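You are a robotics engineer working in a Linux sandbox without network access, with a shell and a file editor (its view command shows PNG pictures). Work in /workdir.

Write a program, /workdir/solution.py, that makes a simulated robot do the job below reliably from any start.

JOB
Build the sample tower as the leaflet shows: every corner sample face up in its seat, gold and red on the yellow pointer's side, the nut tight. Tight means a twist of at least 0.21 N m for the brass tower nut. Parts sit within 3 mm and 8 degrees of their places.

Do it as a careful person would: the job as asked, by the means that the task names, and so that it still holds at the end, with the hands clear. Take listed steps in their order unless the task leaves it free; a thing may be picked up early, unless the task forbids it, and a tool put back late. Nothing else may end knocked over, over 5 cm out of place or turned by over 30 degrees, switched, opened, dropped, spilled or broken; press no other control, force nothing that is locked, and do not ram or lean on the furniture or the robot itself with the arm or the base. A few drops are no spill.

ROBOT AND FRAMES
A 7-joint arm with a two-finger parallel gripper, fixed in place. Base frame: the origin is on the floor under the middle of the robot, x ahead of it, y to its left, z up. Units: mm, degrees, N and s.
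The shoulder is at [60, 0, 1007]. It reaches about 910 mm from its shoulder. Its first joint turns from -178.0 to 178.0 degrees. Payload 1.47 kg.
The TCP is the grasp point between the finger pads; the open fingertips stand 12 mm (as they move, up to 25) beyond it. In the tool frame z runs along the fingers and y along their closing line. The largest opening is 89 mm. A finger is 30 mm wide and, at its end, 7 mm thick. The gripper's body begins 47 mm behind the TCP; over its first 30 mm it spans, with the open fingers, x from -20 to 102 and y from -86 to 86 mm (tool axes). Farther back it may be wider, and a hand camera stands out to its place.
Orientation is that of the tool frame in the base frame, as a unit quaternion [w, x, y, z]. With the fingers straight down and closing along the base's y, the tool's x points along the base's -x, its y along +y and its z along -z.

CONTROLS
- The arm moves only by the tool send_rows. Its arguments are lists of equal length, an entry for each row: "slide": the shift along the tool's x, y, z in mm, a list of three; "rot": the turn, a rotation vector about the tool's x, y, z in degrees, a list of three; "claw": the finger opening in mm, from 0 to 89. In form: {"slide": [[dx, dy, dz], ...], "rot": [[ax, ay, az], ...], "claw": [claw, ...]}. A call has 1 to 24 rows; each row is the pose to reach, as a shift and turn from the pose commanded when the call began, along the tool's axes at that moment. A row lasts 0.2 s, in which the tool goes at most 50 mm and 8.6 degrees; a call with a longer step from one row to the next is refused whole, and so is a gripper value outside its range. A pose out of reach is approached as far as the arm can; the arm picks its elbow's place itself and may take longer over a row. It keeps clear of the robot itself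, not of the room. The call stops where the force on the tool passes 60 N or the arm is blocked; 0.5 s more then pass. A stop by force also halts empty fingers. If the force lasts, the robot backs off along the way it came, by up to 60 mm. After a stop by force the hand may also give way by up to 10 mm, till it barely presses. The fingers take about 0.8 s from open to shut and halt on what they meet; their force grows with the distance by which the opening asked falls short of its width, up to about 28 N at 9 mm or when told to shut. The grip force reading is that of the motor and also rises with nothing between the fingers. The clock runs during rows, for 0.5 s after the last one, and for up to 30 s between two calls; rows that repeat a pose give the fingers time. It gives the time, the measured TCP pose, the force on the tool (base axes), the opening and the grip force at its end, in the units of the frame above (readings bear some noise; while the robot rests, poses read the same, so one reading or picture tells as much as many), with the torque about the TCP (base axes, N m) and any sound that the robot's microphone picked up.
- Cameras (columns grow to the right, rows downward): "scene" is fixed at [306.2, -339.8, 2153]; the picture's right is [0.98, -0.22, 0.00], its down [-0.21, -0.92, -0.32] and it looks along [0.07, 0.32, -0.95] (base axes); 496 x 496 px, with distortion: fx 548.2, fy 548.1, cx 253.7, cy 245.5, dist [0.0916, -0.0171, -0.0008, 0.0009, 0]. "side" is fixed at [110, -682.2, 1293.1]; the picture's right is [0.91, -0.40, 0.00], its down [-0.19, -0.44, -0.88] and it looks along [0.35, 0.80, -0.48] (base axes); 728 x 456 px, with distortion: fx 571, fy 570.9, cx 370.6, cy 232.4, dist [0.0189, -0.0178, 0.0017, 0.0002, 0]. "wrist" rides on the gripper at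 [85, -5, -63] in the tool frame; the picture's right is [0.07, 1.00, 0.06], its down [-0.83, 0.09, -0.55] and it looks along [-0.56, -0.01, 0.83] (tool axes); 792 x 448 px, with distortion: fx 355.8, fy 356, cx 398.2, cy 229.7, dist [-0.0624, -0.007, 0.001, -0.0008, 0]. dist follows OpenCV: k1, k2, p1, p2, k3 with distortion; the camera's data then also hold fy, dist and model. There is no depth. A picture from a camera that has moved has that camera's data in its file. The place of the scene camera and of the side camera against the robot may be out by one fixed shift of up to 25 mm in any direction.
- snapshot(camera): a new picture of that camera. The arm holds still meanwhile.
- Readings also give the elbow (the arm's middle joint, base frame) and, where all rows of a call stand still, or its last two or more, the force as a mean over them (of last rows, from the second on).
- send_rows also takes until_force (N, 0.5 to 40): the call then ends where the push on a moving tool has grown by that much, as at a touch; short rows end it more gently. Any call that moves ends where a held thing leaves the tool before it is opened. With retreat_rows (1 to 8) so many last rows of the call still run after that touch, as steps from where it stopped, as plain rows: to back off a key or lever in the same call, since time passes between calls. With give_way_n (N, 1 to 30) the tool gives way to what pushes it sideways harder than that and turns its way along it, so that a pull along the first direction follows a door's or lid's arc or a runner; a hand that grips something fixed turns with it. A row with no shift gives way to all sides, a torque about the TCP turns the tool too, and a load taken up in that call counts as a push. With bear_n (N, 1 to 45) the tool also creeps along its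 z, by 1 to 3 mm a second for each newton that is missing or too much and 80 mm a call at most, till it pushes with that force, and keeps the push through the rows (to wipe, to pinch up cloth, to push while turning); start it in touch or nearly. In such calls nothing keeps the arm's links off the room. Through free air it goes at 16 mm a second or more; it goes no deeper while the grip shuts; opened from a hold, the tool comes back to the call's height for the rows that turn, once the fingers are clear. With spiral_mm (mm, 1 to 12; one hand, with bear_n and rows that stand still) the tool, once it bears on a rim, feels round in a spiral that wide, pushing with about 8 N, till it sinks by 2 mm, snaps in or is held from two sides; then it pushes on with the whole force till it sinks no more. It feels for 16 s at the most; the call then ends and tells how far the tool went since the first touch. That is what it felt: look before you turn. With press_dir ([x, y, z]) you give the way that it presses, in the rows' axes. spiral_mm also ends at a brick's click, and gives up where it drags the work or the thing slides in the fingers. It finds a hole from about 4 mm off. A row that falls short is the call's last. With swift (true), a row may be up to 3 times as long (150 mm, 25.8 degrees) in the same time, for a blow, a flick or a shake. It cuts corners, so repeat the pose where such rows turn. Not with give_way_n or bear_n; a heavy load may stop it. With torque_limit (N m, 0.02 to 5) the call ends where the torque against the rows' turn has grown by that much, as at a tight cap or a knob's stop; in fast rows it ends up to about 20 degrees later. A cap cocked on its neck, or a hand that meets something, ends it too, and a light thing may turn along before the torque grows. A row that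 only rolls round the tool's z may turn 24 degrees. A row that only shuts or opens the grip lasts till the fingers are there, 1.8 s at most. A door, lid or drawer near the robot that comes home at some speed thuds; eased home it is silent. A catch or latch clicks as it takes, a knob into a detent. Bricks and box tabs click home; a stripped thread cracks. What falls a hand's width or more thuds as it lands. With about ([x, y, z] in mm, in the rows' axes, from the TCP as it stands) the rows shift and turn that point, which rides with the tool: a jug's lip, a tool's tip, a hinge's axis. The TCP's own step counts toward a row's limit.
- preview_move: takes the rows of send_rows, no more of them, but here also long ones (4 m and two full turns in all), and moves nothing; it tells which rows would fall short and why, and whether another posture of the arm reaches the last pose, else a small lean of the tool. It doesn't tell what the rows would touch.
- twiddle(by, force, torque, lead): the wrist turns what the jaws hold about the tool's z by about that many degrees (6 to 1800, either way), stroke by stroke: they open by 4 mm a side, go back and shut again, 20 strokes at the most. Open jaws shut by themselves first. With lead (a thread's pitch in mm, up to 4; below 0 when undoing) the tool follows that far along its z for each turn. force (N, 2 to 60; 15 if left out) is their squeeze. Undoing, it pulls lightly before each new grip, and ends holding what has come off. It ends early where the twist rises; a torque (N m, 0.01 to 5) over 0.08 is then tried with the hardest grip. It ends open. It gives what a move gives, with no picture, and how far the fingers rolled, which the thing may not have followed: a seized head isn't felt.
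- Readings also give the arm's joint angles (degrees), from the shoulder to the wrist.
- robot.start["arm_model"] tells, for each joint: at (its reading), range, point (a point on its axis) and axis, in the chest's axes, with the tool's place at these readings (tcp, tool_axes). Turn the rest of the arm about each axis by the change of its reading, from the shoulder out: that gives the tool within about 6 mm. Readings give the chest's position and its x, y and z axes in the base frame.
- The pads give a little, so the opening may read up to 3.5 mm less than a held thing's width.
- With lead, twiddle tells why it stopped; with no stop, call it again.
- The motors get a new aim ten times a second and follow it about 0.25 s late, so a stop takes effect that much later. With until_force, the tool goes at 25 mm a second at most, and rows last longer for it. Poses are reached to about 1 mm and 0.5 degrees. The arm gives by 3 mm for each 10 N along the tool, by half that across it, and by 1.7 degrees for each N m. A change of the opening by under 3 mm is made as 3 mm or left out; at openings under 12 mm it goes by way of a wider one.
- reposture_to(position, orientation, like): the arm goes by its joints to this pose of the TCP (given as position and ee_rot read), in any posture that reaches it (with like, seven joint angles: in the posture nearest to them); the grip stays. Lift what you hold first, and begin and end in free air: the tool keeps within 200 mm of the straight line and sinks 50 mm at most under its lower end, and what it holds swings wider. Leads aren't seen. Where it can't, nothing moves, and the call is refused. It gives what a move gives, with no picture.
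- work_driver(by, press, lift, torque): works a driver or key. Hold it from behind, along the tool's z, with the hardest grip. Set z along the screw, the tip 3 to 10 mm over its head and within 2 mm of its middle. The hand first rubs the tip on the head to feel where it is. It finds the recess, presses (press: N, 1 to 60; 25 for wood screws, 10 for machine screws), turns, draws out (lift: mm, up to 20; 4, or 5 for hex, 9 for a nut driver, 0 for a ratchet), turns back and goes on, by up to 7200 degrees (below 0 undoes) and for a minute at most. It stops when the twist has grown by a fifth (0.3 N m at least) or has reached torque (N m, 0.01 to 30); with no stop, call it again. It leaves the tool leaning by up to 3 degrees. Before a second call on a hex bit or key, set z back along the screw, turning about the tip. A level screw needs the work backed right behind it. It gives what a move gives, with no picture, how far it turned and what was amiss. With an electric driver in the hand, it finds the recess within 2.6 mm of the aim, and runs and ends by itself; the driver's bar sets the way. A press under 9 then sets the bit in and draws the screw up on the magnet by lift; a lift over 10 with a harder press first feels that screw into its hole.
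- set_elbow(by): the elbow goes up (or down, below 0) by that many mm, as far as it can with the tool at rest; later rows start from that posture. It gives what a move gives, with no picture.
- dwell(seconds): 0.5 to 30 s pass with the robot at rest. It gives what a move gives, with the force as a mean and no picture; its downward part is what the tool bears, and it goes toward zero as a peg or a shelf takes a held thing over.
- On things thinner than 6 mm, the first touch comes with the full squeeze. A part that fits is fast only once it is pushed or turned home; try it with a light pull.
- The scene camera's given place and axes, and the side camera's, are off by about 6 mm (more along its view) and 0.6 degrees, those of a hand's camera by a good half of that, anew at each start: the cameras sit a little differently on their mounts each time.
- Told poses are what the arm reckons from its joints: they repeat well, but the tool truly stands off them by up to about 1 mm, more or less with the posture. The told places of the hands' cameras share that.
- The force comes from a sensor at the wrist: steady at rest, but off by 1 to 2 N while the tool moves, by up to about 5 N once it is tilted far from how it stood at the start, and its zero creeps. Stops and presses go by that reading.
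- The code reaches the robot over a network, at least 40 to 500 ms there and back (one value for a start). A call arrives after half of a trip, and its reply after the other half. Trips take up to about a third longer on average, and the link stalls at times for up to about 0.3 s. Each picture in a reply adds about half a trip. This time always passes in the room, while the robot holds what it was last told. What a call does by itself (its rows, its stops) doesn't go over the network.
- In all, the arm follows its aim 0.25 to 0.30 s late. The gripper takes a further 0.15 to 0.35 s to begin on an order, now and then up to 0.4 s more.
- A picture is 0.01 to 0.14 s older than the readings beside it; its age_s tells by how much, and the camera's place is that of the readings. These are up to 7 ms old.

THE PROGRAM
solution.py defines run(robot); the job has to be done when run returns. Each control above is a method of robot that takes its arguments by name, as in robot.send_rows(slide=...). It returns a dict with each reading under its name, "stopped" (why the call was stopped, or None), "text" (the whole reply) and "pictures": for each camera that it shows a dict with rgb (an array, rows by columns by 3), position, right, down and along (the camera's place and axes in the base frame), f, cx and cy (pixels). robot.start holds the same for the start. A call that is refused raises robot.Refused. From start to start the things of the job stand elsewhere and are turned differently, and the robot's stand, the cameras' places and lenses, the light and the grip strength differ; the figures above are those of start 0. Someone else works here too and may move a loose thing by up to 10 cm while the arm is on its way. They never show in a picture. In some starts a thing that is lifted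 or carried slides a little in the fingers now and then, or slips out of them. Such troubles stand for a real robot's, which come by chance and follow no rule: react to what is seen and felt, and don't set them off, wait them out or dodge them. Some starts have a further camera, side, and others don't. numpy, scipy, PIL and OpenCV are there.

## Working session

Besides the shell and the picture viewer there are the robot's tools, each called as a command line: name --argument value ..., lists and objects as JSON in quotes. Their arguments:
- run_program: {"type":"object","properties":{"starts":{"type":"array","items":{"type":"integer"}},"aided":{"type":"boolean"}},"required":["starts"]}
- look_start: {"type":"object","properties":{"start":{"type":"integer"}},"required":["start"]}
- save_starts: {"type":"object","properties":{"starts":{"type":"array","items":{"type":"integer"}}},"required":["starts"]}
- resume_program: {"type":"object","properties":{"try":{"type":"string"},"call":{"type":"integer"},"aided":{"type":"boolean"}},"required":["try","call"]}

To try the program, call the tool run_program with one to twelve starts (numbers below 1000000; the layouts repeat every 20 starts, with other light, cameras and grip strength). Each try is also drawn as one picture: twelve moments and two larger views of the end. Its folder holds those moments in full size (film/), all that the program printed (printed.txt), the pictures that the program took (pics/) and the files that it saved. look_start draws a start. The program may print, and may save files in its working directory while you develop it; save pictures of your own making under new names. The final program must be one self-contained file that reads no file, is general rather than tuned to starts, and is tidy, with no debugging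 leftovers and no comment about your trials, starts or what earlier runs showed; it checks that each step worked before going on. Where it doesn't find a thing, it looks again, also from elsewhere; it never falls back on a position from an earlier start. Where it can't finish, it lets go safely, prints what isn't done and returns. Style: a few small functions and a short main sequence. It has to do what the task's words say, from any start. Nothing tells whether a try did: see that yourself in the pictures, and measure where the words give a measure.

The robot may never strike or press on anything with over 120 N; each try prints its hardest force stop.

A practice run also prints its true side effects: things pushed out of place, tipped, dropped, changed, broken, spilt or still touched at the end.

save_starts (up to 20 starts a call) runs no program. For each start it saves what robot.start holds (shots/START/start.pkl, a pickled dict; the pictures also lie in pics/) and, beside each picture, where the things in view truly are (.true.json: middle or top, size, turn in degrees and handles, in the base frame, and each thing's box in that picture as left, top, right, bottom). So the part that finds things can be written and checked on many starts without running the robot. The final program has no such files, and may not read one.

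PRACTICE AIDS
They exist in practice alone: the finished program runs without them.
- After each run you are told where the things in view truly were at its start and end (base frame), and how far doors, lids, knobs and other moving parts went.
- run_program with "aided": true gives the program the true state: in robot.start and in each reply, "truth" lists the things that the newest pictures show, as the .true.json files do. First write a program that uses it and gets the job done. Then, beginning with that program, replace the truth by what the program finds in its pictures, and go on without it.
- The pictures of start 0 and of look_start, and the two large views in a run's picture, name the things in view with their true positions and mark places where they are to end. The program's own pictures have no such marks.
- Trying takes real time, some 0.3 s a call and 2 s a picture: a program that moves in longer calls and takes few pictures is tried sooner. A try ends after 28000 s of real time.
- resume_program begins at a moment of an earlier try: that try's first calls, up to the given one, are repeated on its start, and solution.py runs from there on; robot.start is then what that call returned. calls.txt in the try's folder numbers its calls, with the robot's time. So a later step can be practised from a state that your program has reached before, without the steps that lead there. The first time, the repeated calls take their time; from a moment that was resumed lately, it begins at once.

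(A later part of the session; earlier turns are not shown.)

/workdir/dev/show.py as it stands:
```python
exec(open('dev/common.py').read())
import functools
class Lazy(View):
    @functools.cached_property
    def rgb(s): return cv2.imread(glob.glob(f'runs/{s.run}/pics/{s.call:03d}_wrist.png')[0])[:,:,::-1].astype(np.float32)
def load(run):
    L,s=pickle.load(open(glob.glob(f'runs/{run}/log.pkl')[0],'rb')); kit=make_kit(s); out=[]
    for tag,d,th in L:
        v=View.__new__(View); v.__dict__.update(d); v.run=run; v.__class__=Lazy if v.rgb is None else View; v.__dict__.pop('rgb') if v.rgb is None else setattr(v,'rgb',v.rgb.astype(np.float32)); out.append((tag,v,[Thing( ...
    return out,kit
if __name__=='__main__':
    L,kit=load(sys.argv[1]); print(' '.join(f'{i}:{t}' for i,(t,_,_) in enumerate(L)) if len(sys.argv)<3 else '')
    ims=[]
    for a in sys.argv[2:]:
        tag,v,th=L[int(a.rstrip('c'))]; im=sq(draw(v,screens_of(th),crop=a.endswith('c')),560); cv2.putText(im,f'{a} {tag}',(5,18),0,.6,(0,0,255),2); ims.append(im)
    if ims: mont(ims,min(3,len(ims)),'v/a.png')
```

run_program --starts '[2,3,4,5,14,15,16,17]'

```text
start 2: the program ran to its end; ended at 944 s after 366 calls; force stops 0; side effects: none; picture: runs/017_start2/film.png
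truly, at the start (base frame, mm): tower foot middle [545.0, 250.0, 847.0], turned -178.0 degrees; black sleeve middle [477.0, 682.0, 769.0], turned 6.0 degrees; large tier middle [655.0, 591.0, 769.0], turned 86.0 degrees; large gold corner sample middle [618.0, 32.0, 765.0], turned -47.0 degrees; large red corner sample middle [540.0, 49.0, 765.0], turned -29.0 degrees; large blue corner sample middle [445.0, 4.0, 765.0], turned 123.0 degrees; large white corner sample middle [686.0, 23.0, 765.0], turned -97.0 degrees; black sleeve middle [577.0, 486.0, 769.0], turned -50.0 degrees; medium tier middle [476.0, 428.0, 769.0], turned 89.0 degrees; medium gold corner sample middle [617.0, -66.0, 765.0], turned -77.0 degrees; medium red corner sample middle [456.0, -95.0, 765.0], turned 146.0 degrees; medium blue corner sample middle [676.0, -113.0, 765.0], turned 159.0 degrees; medium white corner sample middle [525.0, -109.0, 765.0], turned 121.0 degrees; black sleeve middle [474.0, 524.0, 769.0], turned 28.0 degrees; small tier middle [683.0, 428.0, 769.0], turned -176.0 degrees; small gold corner sample middle [463.0, -212.0, 764.0], turned 149.0 degrees
truly, at the end (base frame, mm): tower foot middle [544.0, 250.0, 847.0], turned -178.0 degrees; black sleeve middle [477.0, 682.0, 769.0], turned 6.0 degrees; large tier middle [545.0, 235.0, 801.0], turned -178.0 degrees; large gold corner sample middle [589.0, 282.0, 804.0], turned -179.0 degrees; large red corner sample middle [498.0, 280.0, 804.0], turned -88.0 degrees; large blue corner sample middle [501.0, 188.0, 804.0], turned 2.0 degrees; large white corner sample middle [592.0, 191.0, 804.0], turned 90.0 degrees; black sleeve middle [544.0, 235.0, 825.0], turned -94.0 degrees; medium tier middle [496.0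, 493.0, 769.0], turned 90.0 degrees; medium gold corner sample middle [617.0, -66.0, 765.0], turned -77.0 degrees; medium red corner sample middle [456.0, -95.0, 765.0], turned 146.0 degrees; medium blue corner sample middle [676.0, -113.0, 765.0], turned 159.0 degrees; medium white corner sample middle [525.0, -109.0, 765.0], turned 121.0 degrees; black sleeve middle [546.0, 235.0, 777.0], turned 27.0 degrees; small tier middle [683.0, 428.0, 769.0], turned -176.0 degrees; small gold corner sample middle [463.0, -212.0, 764.0], turned 149.0 degrees
! regrasp large tier [582.2 593.8 757.6] @81
! 292.50 large tier : the arm did not get where it should (None) [ 525.2  225.2 1046.8] 26.00 @103
! 648.50 sleeve : the arm did not get where it should (None) [ 535.2  231.9 1012.4] 25.60 @252
! 777.10 medium tier : the arm did not get where it should (None) [ 528.5  227.  1039.4] 26.00 @303
! 859.90 medium tier : the arm did not get where it should (None) [ 526.6  226.1 1040.6] 26.00 @333
! 918.80 medium tier : the medium tier is no longer where it was [470. 428. 833.] 40.40 @355
Not done: medium tier, medium white sample, medium blue sample, medium red sample, medium gold sample, sleeve, small tier, small w
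wall 747 cpu 84

start 3: the program ran to its end; ended at 319 s after 142 calls; force stops 0; side effects: none; picture: runs/017_start3/film.png
truly, at the start (base frame, mm): tower foot middle [522.0, 67.0, 838.0], turned 65.0 degrees; black sleeve middle [530.0, 496.0, 765.0], turned 94.0 degrees; large tier middle [707.0, 397.0, 765.0], turned -43.0 degrees; large gold corner sample middle [456.0, -112.0, 762.0], turned -54.0 degrees; large red corner sample middle [640.0, -169.0, 760.0], turned 28.0 degrees; large blue corner sample middle [526.0, -124.0, 762.0], turned -53.0 degrees; large white corner sample middle [348.0, -85.0, 762.0], turned 109.0 degrees; black sleeve middle [468.0, 431.0, 765.0], turned 177.0 degrees; medium tier middle [471.0, 270.0, 765.0], turned 169.0 degrees; medium gold corner sample middle [341.0, -229.0, 762.0], turned -40.0 degrees; medium red corner sample middle [470.0, -267.0, 762.0], turned 129.0 degrees; medium blue corner sample middle [428.0, -236.0, 762.0], turned -55.0 degrees; medium white corner sample middle [552.0, -306.0, 762.0], turned -131.0 degrees; black sleeve middle [434.0, 391.0, 765.0], turned -81.0 degrees; small tier middle [609.0, 252.0, 765.0], turned 78.0 degrees; small gold corner sample middle [260.0, -331.0, 758.0], turned 78.0 degrees
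truly, at the end (base frame, mm): tower foot middle [448.0, 101.0, 838.0], turned 65.0 degrees; black sleeve middle [435.0, 108.0, 773.0], turned -110.0 degrees; large tier middle [435.0, 107.0, 795.0], turned 155.0 degrees; large gold corner sample middle [456.0, -112.0, 762.0], turned -54.0 degrees; large red corner sample middle [640.0, -169.0, 760.0], turned 28.0 degrees; large blue corner sample middle [526.0, -124.0, 762.0], turned -53.0 degrees; large white corner sample middle [348.0, -85.0, 762.0], turned 109.0 degrees; black sleeve middle [468.0, 431.0, 765.0], turned 177.0 degrees; medium tier middle [471.0, 270.0, 765.0], turned 169.0 degrees; medium gold corner sample middle [341.0, -229.0, 762.0], turned -40.0 degrees; medium red corner sample middle [470.0, -267.0, 762.0], turned 129.0 degrees; medium blue corner sample middle [428.0, -236.0, 762.0], turned -55.0 degrees; medium white corner sample middle [552.0, -306.0, 762.0], turned -131.0 degrees; black sleeve middle [434.0, 391.0, 765.0], turned -81.0 degrees; small tier middle [609.0, 252.0, 765.0], turned 78.0 degrees; small gold corner sample middle [260.0, -331.0, 758.0], turned 78.0 degrees
! tower search [-80.6  -1.    0.    0.    0.    0.3] 0.96 @46
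! 249.30 large white sample : there is no way to take the large white sample [ 774.5 -423.   846.8] 88.30 @109
! 277.40 large white sample : there is no way to take the large white sample [ 774.4 -423.4  847.4] 88.30 @122
! 300.70 large white sample : the arm did not get where it should (None) [ 779.4 -342.6  859.3] 88.30 @131
Not done: large white sample, large blue sample, large red sample, large gold sample, sleeve, medium tier, medium white sample, me
wall 300 cpu 55

start 4: the program ran to its end; ended at 857 s after 406 calls; force stops 0; side effects: none; picture: runs/017_start4/film.png
truly, at the start (base frame, mm): tower foot middle [563.0, 198.0, 841.0], turned -75.0 degrees; black sleeve middle [320.0, 645.0, 760.0], turned -179.0 degrees; large tier middle [498.0, 596.0, 768.0], turned -108.0 degrees; large gold corner sample middle [545.0, 19.0, 767.0], turned -57.0 degrees; large red corner sample middle [739.0, 38.0, 766.0], turned 10.0 degrees; large blue corner sample middle [445.0, 1.0, 767.0], turned 133.0 degrees; large white corner sample middle [634.0, 14.0, 767.0], turned -51.0 degrees; black sleeve middle [350.0, 532.0, 768.0], turned -65.0 degrees; medium tier middle [387.0, 328.0, 768.0], turned -26.0 degrees; medium gold corner sample middle [688.0, -108.0, 766.0], turned 161.0 degrees; medium red corner sample middle [455.0, -95.0, 766.0], turned -158.0 degrees; medium blue corner sample middle [547.0, -99.0, 766.0], turned -54.0 degrees; medium white corner sample middle [615.0, -71.0, 766.0], turned -7.0 degrees; black sleeve middle [500.0, 413.0, 768.0], turned 122.0 degrees; small tier middle [590.0, 395.0, 768.0], turned -160.0 degrees; small gold corner sample middle [478.0, -177.0, 766.0], turned -39.0 degrees
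truly, at the end (base frame, mm): tower foot middle [563.0, 198.0, 841.0], turned -75.0 degrees; black sleeve middle [320.0, 645.0, 760.0], turned -179.0 degrees; large tier middle [576.0, 202.0, 798.0], turned 15.0 degrees; large gold corner sample middle [523.0, 232.0, 801.0], turned -75.0 degrees; large red corner sample middle [546.0, 149.0, 801.0], turned 16.0 degrees; large blue corner sample middle [628.0, 172.0, 801.0], turned 105.0 degrees; large white corner sample middle [606.0, 255.0, 801.0], turned -165.0 degrees; black sleeve middle [577.0, 202.0, 821.0], turned -94.0 degrees; medium tier middle [577.0, 202.0, 843.0], turned 17.0 degrees; medium gold corner sample middle [534.0, 225.0, 845.0], turned -73.0 degrees; medium red corner sample middle [554.0, 159.0, 845.0], turned 17.0 degrees; medium blue corner sample middle [619.0, 179.0, 845.0], turned 108.0 degrees; medium white corner sample middle [600.0, 244.0, 845.0], turned -163.0 degrees; black sleeve middle [577.0, 202.0, 776.0], turned 47.0 degrees; small tier middle [590.0, 395.0, 768.0], turned -160.0 degrees; small gold corner sample middle [478.0, -177.0, 766.0], turned -39.0 degrees
! not there sleeve [319.8 645.7 759.8] @339
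! overview for sleeve 8 @358
! 738.00 sleeve : there is no way to take the sleeve [224.5 640.8 863.1] 88.80 @365
! 781.80 sleeve : there is no way to take the sleeve [224.4 640.9 863.3] 88.80 @380
! 823.90 sleeve : there is no way to take the sleeve [317.  641.1 885.3] 88.80 @395
Not done: sleeve, small tier, small white sample, small blue sample, small red sample, small gold sample, header, nut
wall 709 cpu 112

start 5: the program ran to its end; ended at 1416 s after 608 calls; force stops 0; side effects: none; picture: runs/017_start5/film.png
truly, at the start (base frame, mm): tower foot middle [582.0, 289.0, 838.0], turned -64.0 degrees; black sleeve middle [325.0, 696.0, 755.0], turned -38.0 degrees; large tier middle [583.0, 658.0, 763.0], turned 101.0 degrees; large gold corner sample middle [515.0, 98.0, 761.0], turned -37.0 degrees; large red corner sample middle [714.0, 102.0, 757.0], turned -73.0 degrees; large blue corner sample middle [556.0, 80.0, 761.0], turned 142.0 degrees; large white corner sample middle [435.0, 61.0, 761.0], turned -147.0 degrees; black sleeve middle [331.0, 610.0, 763.0], turned -135.0 degrees; medium tier middle [435.0, 443.0, 763.0], turned -65.0 degrees; medium gold corner sample middle [446.0, -62.0, 760.0], turned 131.0 degrees; medium red corner sample middle [605.0, 1.0, 760.0], turned -27.0 degrees; medium blue corner sample middle [520.0, -35.0, 760.0], turned 132.0 degrees; medium white corner sample middle [688.0, -14.0, 760.0], turned -63.0 degrees; black sleeve middle [380.0, 540.0, 763.0], turned 152.0 degrees; small tier middle [656.0, 492.0, 763.0], turned 16.0 degrees; small gold corner sample middle [542.0, -137.0, 760.0], turned -162.0 degrees
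truly, at the end (base frame, mm): tower foot middle [658.0, 258.0, 838.0], turned -68.0 degrees; black sleeve middle [671.0, 263.0, 862.0], turned 174.0 degrees; large tier middle [671.0, 263.0, 794.0], turned 22.0 degrees; large gold corner sample middle [615.0, 287.0, 797.0], turned -68.0 degrees; large red corner sample middle [647.0, 206.0, 797.0], turned 22.0 degrees; large blue corner sample middle [728.0, 239.0, 797.0], turned 112.0 degrees; large white corner sample middle [695.0, 319.0, 797.0], turned -158.0 degrees; black sleeve middle [671.0, 263.0, 772.0], turned -24.0 degrees; medium tier middle [671.0, 263.0, 840.0], turned -72.0 degrees; medium gold corner sample middle [627.0, 285.0, 842.0], turned -71.0 degrees; medium red corner sample middle [649.0, 219.0, 842.0], turned 18.0 degrees; medium blue corner sample middle [715.0, 241.0, 842.0], turned 108.0 degrees; medium white corner sample middle [693.0, 307.0, 842.0], turned -162.0 degrees; black sleeve middle [671.0, 263.0, 817.0], turned -142.0 degrees; small tier middle [671.0, 263.0, 885.0], turned 110.0 degrees; small gold corner sample middle [636.0, 279.0, 887.0], turned -70.0 degrees
! tower search [-49.   63.    0.    0.    0.   -0.1] 0.86 @47
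! regrasp large tier [582.  617.9 751.9] @81
! regrasp header [462.  281.9 744.2] @519
wall 1394 cpu 63

start 14: the program ran to its end; ended at 1284 s after 565 calls; force stops 0; side effects: none; picture: runs/017_start14/film.png
truly, at the start (base frame, mm): tower foot middle [482.0, 39.0, 826.0], turned -81.0 degrees; black sleeve middle [286.0, 473.0, 742.0], turned 94.0 degrees; large tier middle [534.0, 433.0, 752.0], turned -80.0 degrees; large gold corner sample middle [422.0, -137.0, 749.0], turned 124.0 degrees; large red corner sample middle [600.0, -73.0, 749.0], turned -26.0 degrees; large blue corner sample middle [366.0, -150.0, 749.0], turned -82.0 degrees; large white corner sample middle [517.0, -146.0, 749.0], turned -79.0 degrees; black sleeve middle [350.0, 418.0, 752.0], turned -29.0 degrees; medium tier middle [384.0, 249.0, 752.0], turned -85.0 degrees; medium gold corner sample middle [360.0, -240.0, 748.0], turned -162.0 degrees; medium red corner sample middle [453.0, -253.0, 748.0], turned -53.0 degrees; medium blue corner sample middle [528.0, -248.0, 748.0], turned -42.0 degrees; medium white corner sample middle [587.0, -234.0, 748.0], turned 18.0 degrees; black sleeve middle [316.0, 384.0, 752.0], turned -21.0 degrees; small tier middle [539.0, 226.0, 752.0], turned -117.0 degrees; small gold corner sample middle [328.0, -389.0, 746.0], turned -89.0 degrees
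truly, at the end (base frame, mm): tower foot middle [483.0, 41.0, 826.0], turned -81.0 degrees; black sleeve middle [497.0, 44.0, 805.0], turned -137.0 degrees; large tier middle [497.0, 43.0, 782.0], turned 7.0 degrees; large gold corner sample middle [448.0, 80.0, 785.0], turned -83.0 degrees; large red corner sample middle [460.0, -5.0, 785.0], turned 8.0 degrees; large blue corner sample middle [546.0, 5.0, 785.0], turned 98.0 degrees; large white corner sample middle [535.0, 92.0, 785.0], turned -172.0 degrees; black sleeve middle [497.0, 43.0, 851.0], turned 172.0 degrees; medium tier middle [497.0, 43.0, 828.0], turned -175.0 degrees; medium gold corner sample middle [459.0, 76.0, 830.0], turned -85.0 degrees; medium red corner sample middle [464.0, 5.0, 830.0], turned 5.0 degrees; medium blue corner sample middle [535.0, 11.0, 830.0], turned 94.0 degrees; medium white corner sample middle [530.0, 81.0, 830.0], turned -175.0 degrees; black sleeve middle [498.0, 43.0, 759.0], turned -148.0 degrees; small tier middle [497.0, 43.0, 873.0], turned 95.0 degrees; small gold corner sample middle [468.0, 68.0, 875.0], turned -84.0 degrees
! 391.10 large gold sample : the large gold sample is no longer where it was [ 434.7 -156.3  801.1] 82.90 @176
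! not there large gold sample [ 421.8 -137.5  747.4] @192
wall 1205 cpu 80

start 15: the program ran to its end; ended at 1559 s after 690 calls; force stops 0; side effects: none; picture: runs/017_start15/film.png
truly, at the start (base frame, mm): tower foot middle [577.0, 267.0, 842.0], turned -92.0 degrees; black sleeve middle [280.0, 639.0, 766.0], turned 142.0 degrees; large tier middle [507.0, 645.0, 766.0], turned -163.0 degrees; large gold corner sample middle [531.0, 76.0, 763.0], turned -30.0 degrees; large red corner sample middle [711.0, 111.0, 762.0], turned -130.0 degrees; large blue corner sample middle [595.0, 97.0, 763.0], turned -15.0 degrees; large white corner sample middle [466.0, 59.0, 763.0], turned -30.0 degrees; black sleeve middle [289.0, 559.0, 766.0], turned 176.0 degrees; medium tier middle [386.0, 430.0, 766.0], turned -70.0 degrees; medium gold corner sample middle [697.0, -26.0, 763.0], turned -75.0 degrees; medium red corner sample middle [563.0, -34.0, 763.0], turned -30.0 degrees; medium blue corner sample middle [620.0, 3.0, 763.0], turned -5.0 degrees; medium white corner sample middle [496.0, -47.0, 763.0], turned -9.0 degrees; black sleeve middle [292.0, 495.0, 766.0], turned -160.0 degrees; small tier middle [581.0, 463.0, 766.0], turned 121.0 degrees; small gold corner sample middle [487.0, -181.0, 762.0], turned 84.0 degrees
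truly, at the end (base frame, mm): tower foot middle [576.0, 265.0, 842.0], turned -95.0 degrees; black sleeve middle [591.0, 263.0, 775.0], turned -132.0 degrees; large tier middle [591.0, 263.0, 798.0], turned 175.0 degrees; large gold corner sample middle [550.0, 311.0, 801.0], turned -95.0 degrees; large red corner sample middle [543.0, 223.0, 801.0], turned -5.0 degrees; large blue corner sample middle [631.0, 216.0, 801.0], turned 85.0 degrees; large white corner sample middle [639.0, 304.0, 801.0], turned 175.0 degrees; black sleeve middle [591.0, 263.0, 867.0], turned 122.0 degrees; medium tier middle [591.0, 263.0, 844.0], turned 172.0 degrees; medium gold corner sample middle [560.0, 304.0, 846.0], turned -98.0 degrees; medium red corner sample middle [551.0, 234.0, 846.0], turned -8.0 degrees; medium blue corner sample middle [620.0, 224.0, 846.0], turned 82.0 degrees; medium white corner sample middle [631.0, 293.0, 846.0], turned 172.0 degrees; black sleeve middle [591.0, 263.0, 821.0], turned 166.0 degrees; small tier middle [590.0, 264.0, 890.0], turned -95.0 degrees; small gold corner sample middle [487.0, -181.0, 762.0], turned 84.0 degrees
! 566.50 medium white sample : the arm did not get where it should (stopped in row 14: the held thing left the tool; the commanded
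! regrasp small tier [390.3 402.  754.2] @384
! 858.30 small tier : the small tier was not lifted [580.  463.5 824.3] 18.80 @390
! regrasp small tier [390.3 402.  754.2] @406
! 1028.20 small white sample : the arm did not get where it should (stopped in row 12: the held thing left the tool; the commanded
! not there small white sample [618.   92.6 754.2] @469
! overview for small white sample 5 @489
! overview for small white sample 5 @509
Not done: small white sample, small blue sample, small red sample, small gold sample, header, nut
wall 1134 cpu 125

start 16: the program ran to its end; ended at 1570 s after 587 calls; force stops 0; side effects: none; picture: runs/017_start16/film.png
truly, at the start (base frame, mm): tower foot middle [472.0, 335.0, 832.0], turned 16.0 degrees; black sleeve middle [244.0, 762.0, 759.0], turned -139.0 degrees; large tier middle [464.0, 752.0, 759.0], turned -112.0 degrees; large gold corner sample middle [529.0, 156.0, 756.0], turned 134.0 degrees; large red corner sample middle [619.0, 231.0, 756.0], turned -103.0 degrees; large blue corner sample middle [380.0, 121.0, 756.0], turned -171.0 degrees; large white corner sample middle [448.0, 137.0, 756.0], turned 129.0 degrees; black sleeve middle [244.0, 675.0, 759.0], turned -42.0 degrees; medium tier middle [307.0, 537.0, 759.0], turned -94.0 degrees; medium gold corner sample middle [435.0, 26.0, 755.0], turned 112.0 degrees; medium red corner sample middle [508.0, 50.0, 755.0], turned -8.0 degrees; medium blue corner sample middle [556.0, 58.0, 755.0], turned 178.0 degrees; medium white corner sample middle [625.0, 92.0, 755.0], turned -178.0 degrees; black sleeve middle [406.0, 518.0, 759.0], turned 92.0 degrees; small tier middle [496.0, 567.0, 759.0], turned -97.0 degrees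; small gold corner sample middle [418.0, -87.0, 755.0], turned 76.0 degrees
truly, at the end (base frame, mm): tower foot middle [472.0, 336.0, 832.0], turned 16.0 degrees; black sleeve middle [468.0, 348.0, 766.0], turned -63.0 degrees; large tier middle [468.0, 349.0, 789.0], turned -75.0 degrees; large gold corner sample middle [438.0, 297.0, 792.0], turned 15.0 degrees; large red corner sample middle [521.0, 319.0, 792.0], turned 104.0 degrees; large blue corner sample middle [499.0, 401.0, 792.0], turned -165.0 degrees; large white corner sample middle [416.0, 380.0, 792.0], turned -75.0 degrees; black sleeve middle [468.0, 349.0, 811.0], turned -117.0 degrees; medium tier middle [468.0, 349.0, 833.0], turned 15.0 degrees; medium gold corner sample middle [444.0, 307.0, 836.0], turned 16.0 degrees; medium red corner sample middle [511.0, 325.0, 836.0], turned 106.0 degrees; medium blue corner sample middle [492.0, 391.0, 836.0], turned -164.0 degrees; medium white corner sample middle [426.0, 373.0, 836.0], turned -75.0 degrees; black sleeve middle [468.0, 349.0, 856.0], turned -73.0 degrees; small tier middle [468.0, 349.0, 878.0], turned 107.0 degrees; small gold corner sample middle [450.0, 316.0, 880.0], turned 15.0 degrees
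! 885.10 small tier : the arm did not get where it should (None) [ 468.4  344.3 1000.8] 24.30 @370
! regrasp header [294.  402.1 738. ] @509
wall 1493 cpu 64

start 17: the program ran to its end; ended at 1446 s after 617 calls; force stops 0; side effects: none; picture: runs/017_start17/film.png
truly, at the start (base frame, mm): tower foot middle [578.0, 99.0, 844.0], turned -108.0 degrees; black sleeve middle [481.0, 572.0, 757.0], turned 63.0 degrees; large tier middle [688.0, 467.0, 766.0], turned 1.0 degrees; large gold corner sample middle [517.0, -86.0, 763.0], turned -59.0 degrees; large red corner sample middle [638.0, -111.0, 763.0], turned 119.0 degrees; large blue corner sample middle [432.0, -39.0, 763.0], turned 63.0 degrees; large white corner sample middle [598.0, -97.0, 763.0], turned -63.0 degrees; black sleeve middle [493.0, 464.0, 766.0], turned 35.0 degrees; medium tier middle [509.0, 295.0, 766.0], turned 83.0 degrees; medium gold corner sample middle [481.0, -222.0, 762.0], turned -61.0 degrees; medium red corner sample middle [633.0, -244.0, 762.0], turned -136.0 degrees; medium blue corner sample middle [555.0, -216.0, 762.0], turned -108.0 degrees; medium white corner sample middle [402.0, -178.0, 762.0], turned -35.0 degrees; black sleeve middle [474.0, 396.0, 766.0], turned -132.0 degrees; small tier middle [733.0, 248.0, 766.0], turned -63.0 degrees; small gold corner sample middle [606.0, -322.0, 762.0], turned 122.0 degrees
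truly, at the end (base frame, mm): tower foot middle [579.0, 103.0, 844.0], turned -111.0 degrees; black sleeve middle [593.0, 97.0, 869.0], turned 90.0 degrees; large tier middle [593.0, 97.0, 798.0], turned 67.0 degrees; large gold corner sample middle [569.0, 156.0, 801.0], turned -113.0 degrees; large red corner sample middle [534.0, 74.0, 801.0], turned -23.0 degrees; large blue corner sample middle [617.0, 38.0, 801.0], turned 67.0 degrees; large white corner sample middle [653.0, 122.0, 801.0], turned 157.0 degrees; black sleeve middle [593.0, 97.0, 822.0], turned 148.0 degrees; medium tier middle [593.0, 97.0, 846.0], turned 67.0 degrees; medium gold corner sample middle [574.0, 145.0, 848.0], turned -113.0 degrees; medium red corner sample middle [545.0, 78.0, 848.0], turned -23.0 degrees; medium blue corner sample middle [612.0, 49.0, 848.0], turned 67.0 degrees; medium white corner sample middle [641.0, 116.0, 848.0], turned 157.0 degrees; black sleeve middle [593.0, 98.0, 775.0], turned 27.0 degrees; small tier middle [593.0, 98.0, 893.0], turned -115.0 degrees; small gold corner sample middle [578.0, 135.0, 895.0], turned -115.0 degrees
! 214.20 large tier : the arm did not get where it should (None) [ 582.2   90.5 1027.7] 25.50 @87
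! 902.90 small tier : the arm did not get where it should (None) [ 583.3   89.7 1026.2] 25.50 @416
wall 1364 cpu 63
```

```bash
cd /workdir; t(){ grep -E "^($2) " runs/$1/texts.txt | sed -E 's/chest position.*\]\]//; s/ee_rot: \[[^]]*\]//; s/torque: \[[^]]*\]//' | cut -c1-${3:-520}; }; t 017_start2 '102|103|252'; t 017_start16 '370'; t 017_start17 '86|87'; t 017_start3 131; grep -h "left the tool" runs/017_start15/texts.txt | cut -c1-700
```

```text
102 send_rows {'claw': 19} | t: 289.1 position: [485.0, 211.1, 1094.9]  ft_force: [-0.3, 0.0, -1.4]  gripper_width: 26.0 grasp_force: 27.4 joint angles: [27.4, 36.2, -15.8, 46.5, 20.6, 131.9, 19.0] elbow: [257.1, 86.1, 1213.9] joints allow a turn about the tool's z of: [170.0, -210.0] 
103 send_rows {'claw': 3, 'until_force': 10} | t: 292.5 position: [525.2, 225.2, 1046.8]  ft_force: [-0.5, -0.7, -1.5]  gripper_width: 26.0 grasp_force: 28.2 joint angles: [20.9, 53.3, -6.0, 24.5, 18.8, 135.3, 23.8] elbow: [311.1, 90.0, 1140.0] out of reach, approached as far as the arm can: row 2 (row 2: the arm is stretched; short by 6.0 mm and 0.0 degrees) joints allow a turn about the tool's z of: [150.0, -210.0] 
252 send_rows {'claw': 1, 'until_force': 10} | t: 648.5 position: [535.2, 231.9, 1012.4]  ft_force: [-0.6, -1.5, -0.7]  gripper_width: 25.6 grasp_force: 27.9 joint angles: [37.5, 57.8, -27.6, 24.5, 8.0, 132.1, -27.9] elbow: [291.0, 147.0, 1124.1] out of reach, approached as far as the arm can: row 1 (row 1: the arm is stretched; short by 15.0 mm and 0.0 degrees) joints allow a turn about the tool's z of: [210.0, -150.0] 
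370 send_rows {'claw': 2, 'until_force': 10} | t: 885.1 position: [468.4, 344.3, 1000.8]  ft_force: [0.1, -0.6, -0.7]  gripper_width: 24.3 grasp_force: 27.7 joint angles: [36.8, 58.4, -10.6, 23.3, 20.8, 132.3, 20.5] elbow: [287.0, 158.0, 1116.9] out of reach, approached as far as the arm can: row 2 (row 2: the arm is stretched; short by 11.0 mm and 0.0 degrees) joints allow a turn about the tool's z of: [160.0, -210.0] 
86 send_rows {'claw': 8} | t: 210.4 position: [533.3, 86.9, 1087.4]  ft_force: [0.3, 1.4, -2.2]  gripper_width: 25.5 grasp_force: 27.8 joint angles: [9.1, 36.1, -12.6, 47.8, 20.9, 129.6, 23.7] elbow: [272.8, 23.2, 1213.2] joints allow a turn about the tool's z of: [160.0, -210.0] 
87 send_rows {'claw': 3, 'until_force': 10} | t: 214.2 position: [582.2, 90.5, 1027.7]  ft_force: [0.2, 1.7, -1.9]  gripper_width: 25.5 grasp_force: 28.7 joint angles: [4.3, 56.5, -7.7, 22.3, 22.2, 133.7, 27.2] elbow: [333.1, 13.0, 1124.9] out of reach, approached as far as the arm can: row 3 (row 3: the arm is stretched; short by 23.0 mm and 0.0 degrees) joints allow a turn about the tool's z of: [150.0, -210.0] 
131 send_rows {'claw': 24} | t: 300.7 position: [779.4, -342.6, 859.3]  ft_force: [0.0, -0.1, 0.0]  gripper_width: 88.3 grasp_force: 0.1 joint angles: [-34.7, 57.6, 17.2, 59.9, -26.3, 37.1, 19.7] elbow: [294.0, -142.8, 1121.9] joints allow a turn about the tool's z of: [180.0, -210.0] 
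246 send_rows {'claw': 24} | t: 566.5 position: [588.0, 79.0, 914.4] ee_rot: [0.002, 0.992, -0.128, 0.0] ft_force: [0.3, -0.4, 0.5] torque: [0.06, 0.04, 0.0] gripper_width: 5.1 grasp_force: 2.0 joint angles: [21.3, 15.4, -14.0, 106.8, 4.2, 58.3, 20.3] elbow: [182.9, 34.0, 1275.9] joints allow a turn about the tool's z of: [160.0, -200.0] chest position: [0.3, -0.0, 1007.1] chest axes: [[1.0, 0.0, 0.0], [0.0, 1.0, 0.0], [0.0, 0.0, 1.0]] stopped in row 14: the held thing left the tool; the commanded pose is now the measured one
454 send_rows {'claw': 20} | t: 1028.2 position: [624.6, 81.5, 919.9] ee_rot: [0.001, 0.865, -0.502, 0.002] ft_force: [0.6, -1.3, 1.3] torque: [0.19, 0.09, -0.01] gripper_width: 18.8 grasp_force: 2.2 joint angles: [35.1, 24.5, -31.9, 96.5, 14.1, 62.9, 59.2] elbow: [209.0, 71.0, 1255.0] joints allow a turn about the tool's z of: [140.0, -250.0] chest position: [0.3, -0.0, 1007.1] chest axes: [[1.0, 0.0, 0.0001], [0.0, 1.0, 0.0], [-0.0001, 0.0, 1.0]] stopped in row 12: the held thing left the tool; the commanded pose is now the measured one
```

```bash
cd /workdir; for s in 2 3 4 5 14 15 16 17; do head -2 runs/017_start$s/trace.txt | cut -c1-250; done; grep -A3 "inspect" runs/017_start3/trace.txt | tail -12 | cut -c1-150; grep -A3 "inspect" runs/017_start4/trace.txt | tail -18 | cut -c1-150;  grep -B4 -A5 '^! 391' runs/017_start14/trace.txt | cut -c1-150; grep -A4 '^! 566\|^! 1028' runs/017_start15/trace.txt | cut -c1-150
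```

```text
cal 8 [ 6.4  1.7  6.4 -0.3 -0.1  0. ] 1.051 0.79 f 220.10 [ 94.1   2.5 -67.8] #7 @43
found 20 [('small tier', 0.71)] #15 @43
cal 8 [-1.5  4.8 -0.4 -0.1  0.1  0.1] 0.983 0.87 f 192.20 [ 90.1  -3.1 -66.6] #7 @40
found 20 [('large white sample', 0.65)] #15 @40
cal 8 [-1.   1.4 -0.6 -0.1  0.4 -0. ] 0.971 0.86 f 241.70 [ 94.1  -0.2 -63.2] #7 @39
found 20 [] #15 @39
cal 8 [-1.2  4.3  0.9 -0.1  0.1 -0.3] 0.990 0.87 f 223.30 [ 87.3  -1.8 -64.4] #7 @41
found 20 [] #15 @41
cal 8 [-0.5  2.1 -0.1 -0.5  0.2 -0.1] 1.000 0.86 f 173.90 [ 90.    6.  -66.6] #7 @40
found 20 [('sleeve', 0.68), ('small gold sample', 0.73)] #15 @40
cal 8 [ 0.7 -1.8  1.7 -0.2  0.2 -0. ] 1.005 0.89 f 199.10 [ 92.4  -1.1 -65.1] #7 @40
found 20 [('small gold sample', 0.74)] #15 @40
cal 8 [-0.3  2.9 10.6  0.  -0.1 -0.1] 0.979 0.88 f 232.70 [ 92.    3.1 -65.4] #7 @40
found 20 [] #15 @40
cal 8 [ 3.5 -0.1  9.9 -0.5  0.4  0.2] 1.037 0.86 f 275.70 [ 86.4  -6.3 -64.8] #7 @43
found 20 [] #15 @43
  plan 1.51 24.18 inf @85
  pre [-0.5 -0.1  0.2 -0.   0.  -0. ] 0.97 room 19.40 #32 @88
--
 inspect [ 759.8 -509.6  757. ] 18 / 18 #39 @109
large white sample at [ 757.5 -508.2  749.1] tilt 18.81 0.65 @109
  plan inf None inf @109
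! 249.30 large white sample : there is no way to take the large white sample [ 774.5 -423.   846.8] 88.30 @109
--
 inspect [ 759.8 -509.6  757. ] 18 / 18 #42 @122
large white sample at [ 757.5 -508.2  749.1] tilt 18.81 0.65 @122
  plan inf None inf @122
! 277.40 large white sample : there is no way to take the large white sample [ 774.4 -423.4  847.4] 88.30 @122
--
 inspect [319.8 645.7 759.8] 7 / 8 #134 @339
! not there sleeve [319.8 645.7 759.8] @339
! overview for sleeve 8 @358
 inspect [320.4 645.  760.7] 8 / 8 #136 @365
sleeve at [320.7 634.5 760.8] tilt 90.00 0.71 @365
  plan inf None 44.32 @365
! 738.00 sleeve : there is no way to take the sleeve [224.5 640.8 863.1] 88.80 @365
--
 inspect [320.4 645.6 760.8] 8 / 8 #140 @380
sleeve at [320.4 634.2 760.7] tilt 90.00 0.70 @380
  plan inf None 39.46 @380
! 781.80 sleeve : there is no way to take the sleeve [224.4 640.9 863.3] 88.80 @380
--
 inspect [320.1 645.3 760.7] 8 / 8 #144 @395
sleeve at [320.5 634.4 761.1] tilt 90.00 0.64 @395
  plan inf None 44.23 @395
! 823.90 sleeve : there is no way to take the sleeve [317.  641.1 885.3] 88.80 @395
 inspect [ 421.8 -137.5  748.3] 15 / 15 #67 @173
large gold sample at [ 421.8 -137.5  738.9] tilt 0.00 0.84 @173
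  plan 0.61 68.59 inf @173
  pre [-0.5 -0.1 -0.1  0.   0.   0.1] 0.11 room 29.75 #68 @176
! 391.10 large gold sample : the large gold sample is no longer where it was [ 434.7 -156.3  801.1] 82.90 @176
  tower [0.1 0.1 0.2 0.  0.  0.1] 0.82 0.84 #70 @185
 inspect [ 421.8 -137.5  747.4] 15 / 15 #72 @192
! not there large gold sample [ 421.8 -137.5  747.4] @192
 inspect [ 483.1 -162.9  748.3] 15 / 15 #74 @198
large gold sample at [ 483.1 -162.4  739.9] tilt 0.00 0.81 @198
! 566.50 medium white sample : the arm did not get where it should (stopped in row 14: the held thing left the tool; the commanded pose is now the mea
  tower [-0.1 -0.   0.2  0.   0.   0. ] 0.89 0.89 #97 @255
 inspect [569.2  83.6 754.2] 12 / 12 #99 @260
medium white sample at [562.7  70.3 754.6] tilt 0.00 0.75 @260
  plan 1.41 55.50 inf @260
--
! 1028.20 small white sample : the arm did not get where it should (stopped in row 12: the held thing left the tool; the commanded pose is now the mea
  tower [-0.2  0.2  0.   0.   0.  -0. ] 0.84 0.88 #167 @463
 inspect [618.   92.6 754.2] 5 / 6 #169 @469
! not there small white sample [618.   92.6 754.2] @469
! overview for small white sample 5 @489
```

```bash
cd /workdir; python3 dev/show.py 017_start3 13 14 38; cp v/a.png v/b.png; python3 dev/show.py 017_start4 133 134 135; cp v/a.png v/c.png;  python3 dev/show.py 017_start15 168 169 98; python3 -c "
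import cv2,numpy as np
cv2.imwrite('v/a.png',np.vstack([cv2.imread('v/%s.png'%k) for k in 'bca']))"
```

```text
Traceback (most recent call last):
  File "/workdir/dev/show.py", line 15, in <module>
    tag,v,th=L[int(a.rstrip('c'))]; im=sq(draw(v,screens_of(th),crop=a.endswith('c')),560); cv2.putText(im,f'{a} {tag}',(5,18),0,.6,(0,0,255),2); ims.append(im)
                                          ~~~~^^^^^^^^^^^^^^^^^^^^^^^^^^^^^^^^^^^^^^^
  File "<string>", line 9, in draw
  File "/workdir/dev/show.py", line 5, in rgb
    def rgb(s): return cv2.imread(glob.glob(f'runs/{s.run}/pics/{s.call:03d}_wrist.png')[0])[:,:,::-1].astype(np.float32)
                                  ~~~~~~~~~~~~~~~~~~~~~~~~~~~~~~~~~~~~~~~~~~~~~~~~~~~~~~^^^
IndexError: list index out of range
Traceback (most recent call last):
  File "/workdir/dev/show.py", line 15, in <module>
    tag,v,th=L[int(a.rstrip('c'))]; im=sq(draw(v,screens_of(th),crop=a.endswith('c')),560); cv2.putText(im,f'{a} {tag}',(5,18),0,.6,(0,0,255),2); ims.append(im)
                                          ~~~~^^^^^^^^^^^^^^^^^^^^^^^^^^^^^^^^^^^^^^^
  File "<string>", line 9, in draw
  File "/workdir/dev/show.py", line 5, in rgb
    def rgb(s): return cv2.imread(glob.glob(f'runs/{s.run}/pics/{s.call:03d}_wrist.png')[0])[:,:,::-1].astype(np.float32)
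                                  ~~~~~~~~~~~~~~~~~~~~~~~~~~~~~~~~~~~~~~~~~~~~~~~~~~~~~~^^^
IndexError: list index out of range
Traceback (most recent call last):
  File "/workdir/dev/show.py", line 15, in <module>
    tag,v,th=L[int(a.rstrip('c'))]; im=sq(draw(v,screens_of(th),crop=a.endswith('c')),560); cv2.putText(im,f'{a} {tag}',(5,18),0,.6,(0,0,255),2); ims.append(im)
                                          ~~~~^^^^^^^^^^^^^^^^^^^^^^^^^^^^^^^^^^^^^^^
  File "<string>", line 9, in draw
  File "/workdir/dev/show.py", line 5, in rgb
    def rgb(s): return cv2.imread(glob.glob(f'runs/{s.run}/pics/{s.call:03d}_wrist.png')[0])[:,:,::-1].astype(np.float32)
                                  ~~~~~~~~~~~~~~~~~~~~~~~~~~~~~~~~~~~~~~~~~~~~~~~~~~~~~~^^^
IndexError: list index out of range
```

View /workdir/v/a.png

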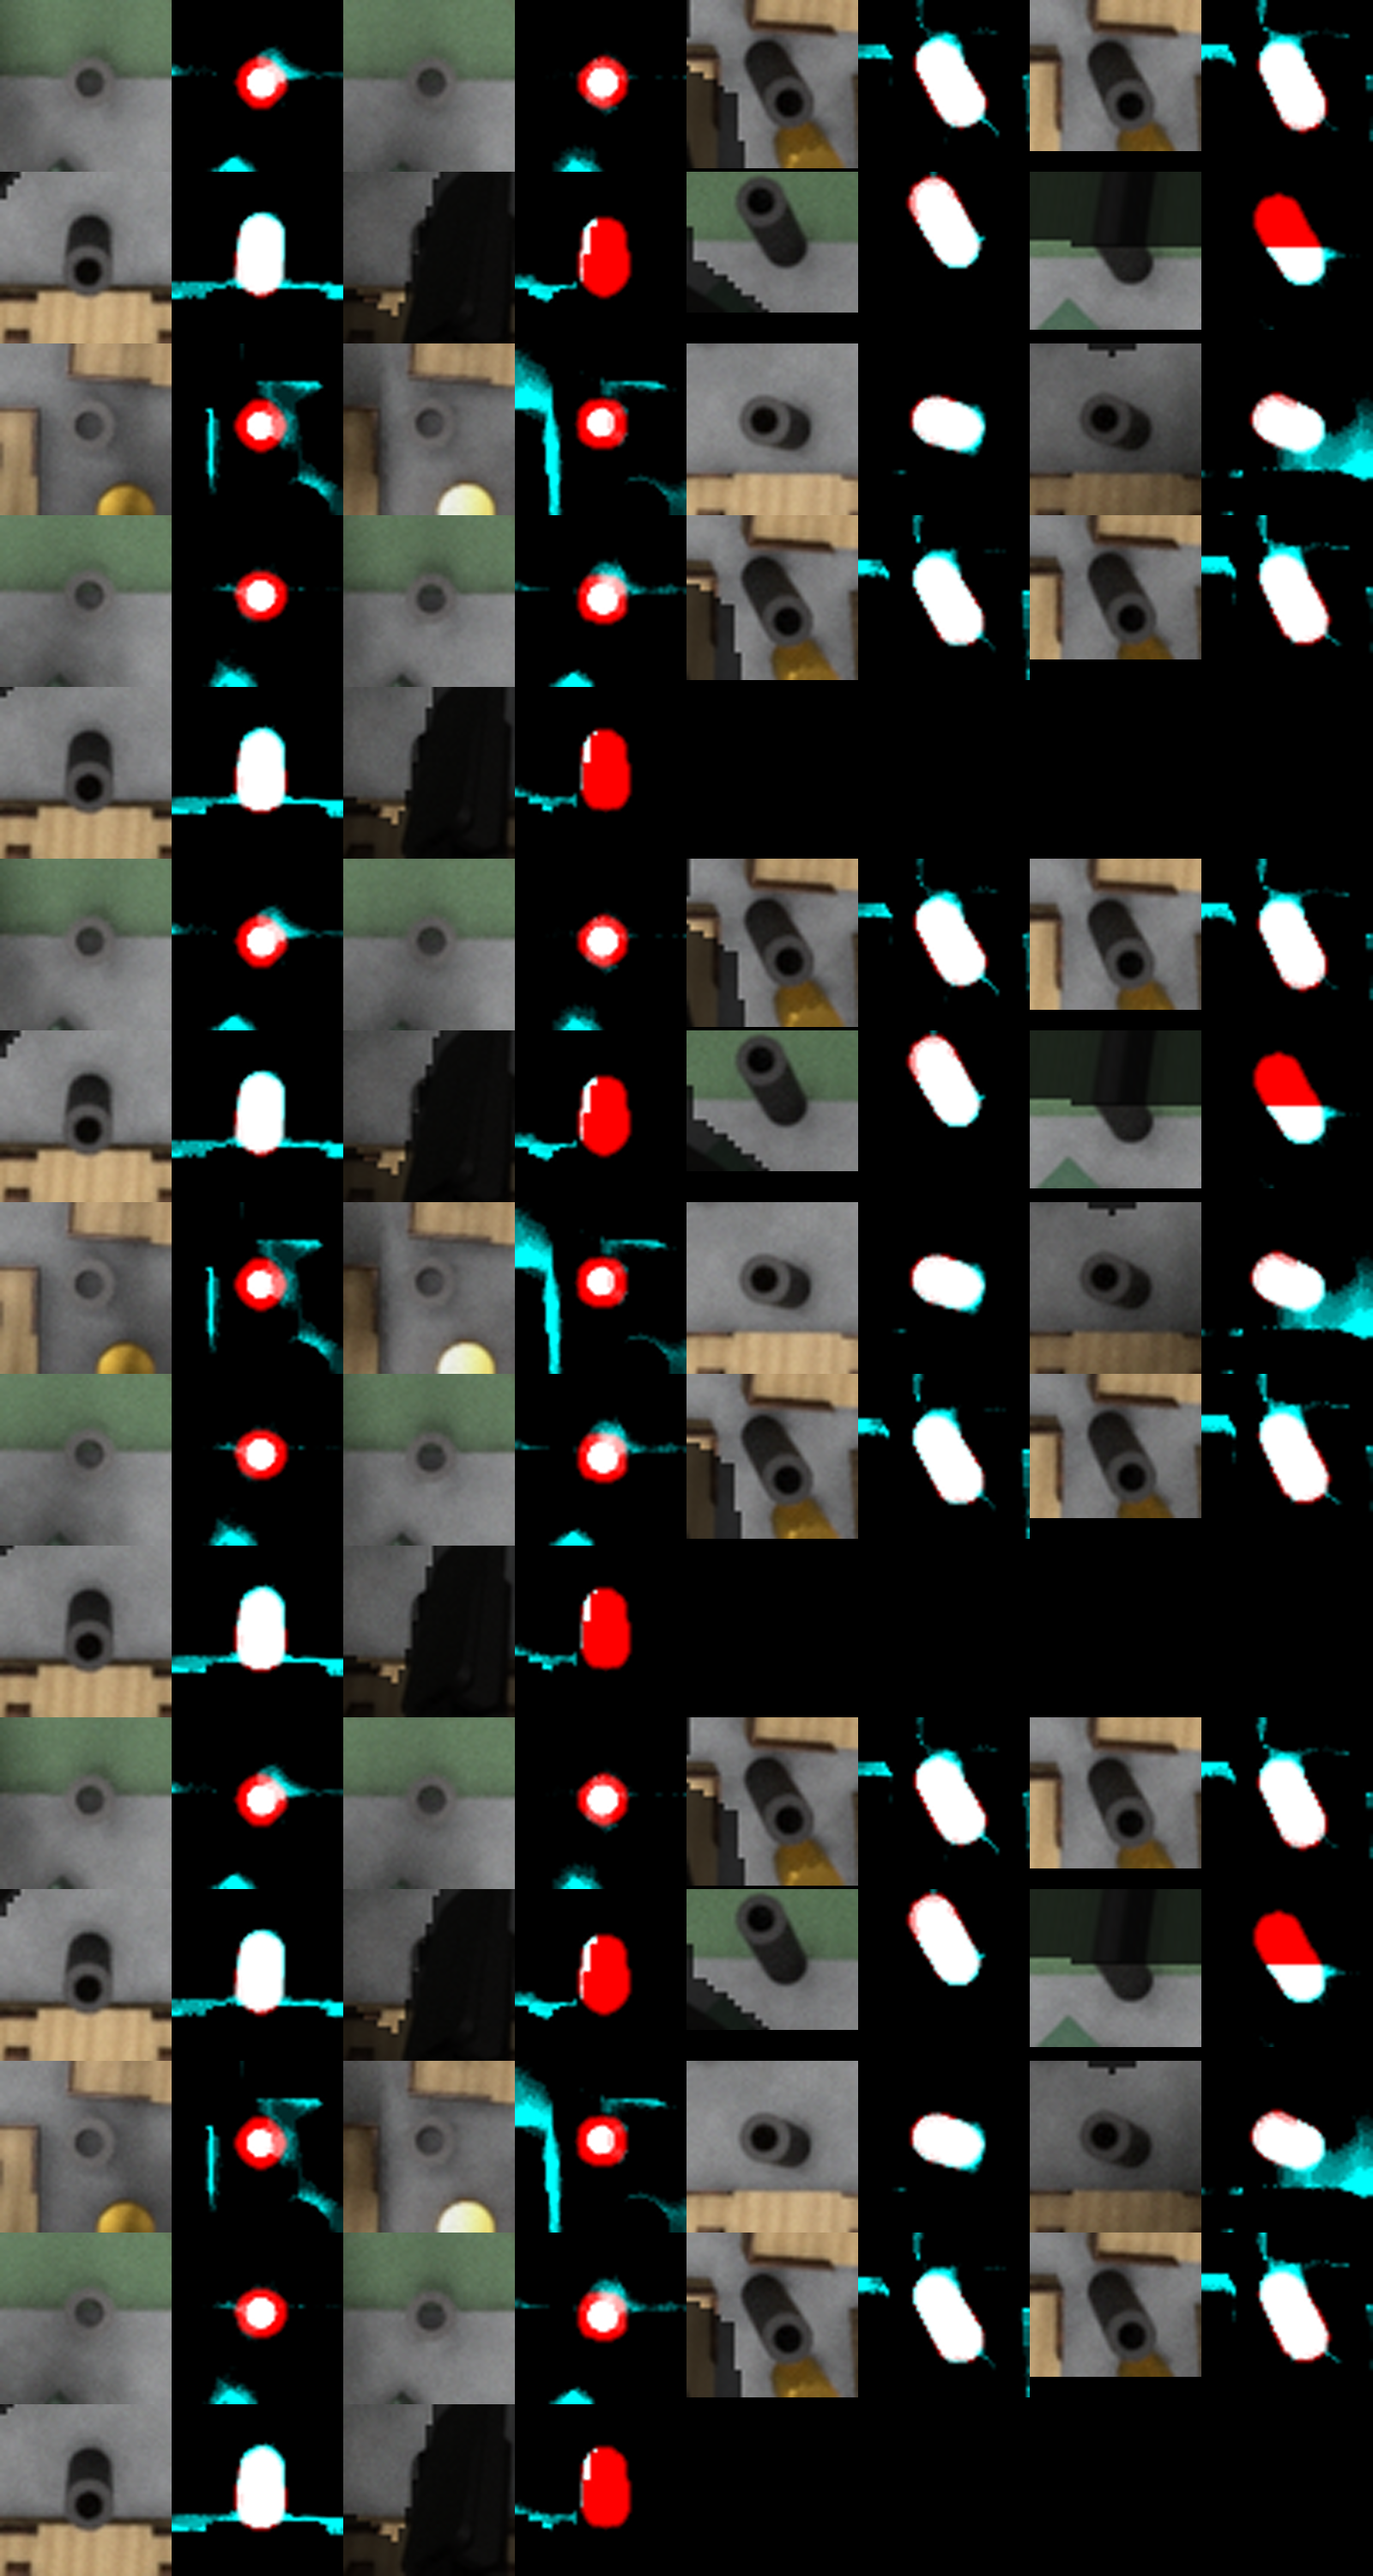

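```bash
cd /workdir; ls runs/017_start3/pics | grep wrist.png | tr '\n' ' '; grep snapshot runs/017_start3/calls.txt | cut -d' ' -f1 | tr '\n' ' '
```

```text
000_wrist.png 001_wrist.png 007_wrist.png 009_wrist.png 011_wrist.png 015_wrist.png 018_wrist.png 020_wrist.png 022_wrist.png 026_wrist.png 030_wrist.png 034_wrist.png 036_wrist.png 039_wrist.png 043_wrist.png 045_wrist.png 048_wrist.png 050_wrist.png 053_wrist.png 055_wrist.png 058_wrist.png 060_wrist.png 063_wrist.png 065_wrist.png 072_wrist.png 076_wrist.png 079_wrist.png 088_wrist.png 095_wrist.png 099_wrist.png 102_wrist.png 106_wrist.png 109_wrist.png 118_wrist.png 121_wrist.png 127_wrist.png 129_wrist.png 134_wrist.png 142_wrist.png 144_wrist.png 149_wrist.png 156_wrist.png 158_wrist.png 167_wrist.png 170_wrist.png 1 5 7 9 12 14 16 18 21 24 27 29 31 34 36 38 40 42 44 46 48 50 52 57 60 63 70 76 79 82 85 88 95 98 103 105 109 116 118 122 128 130 138 141 
```

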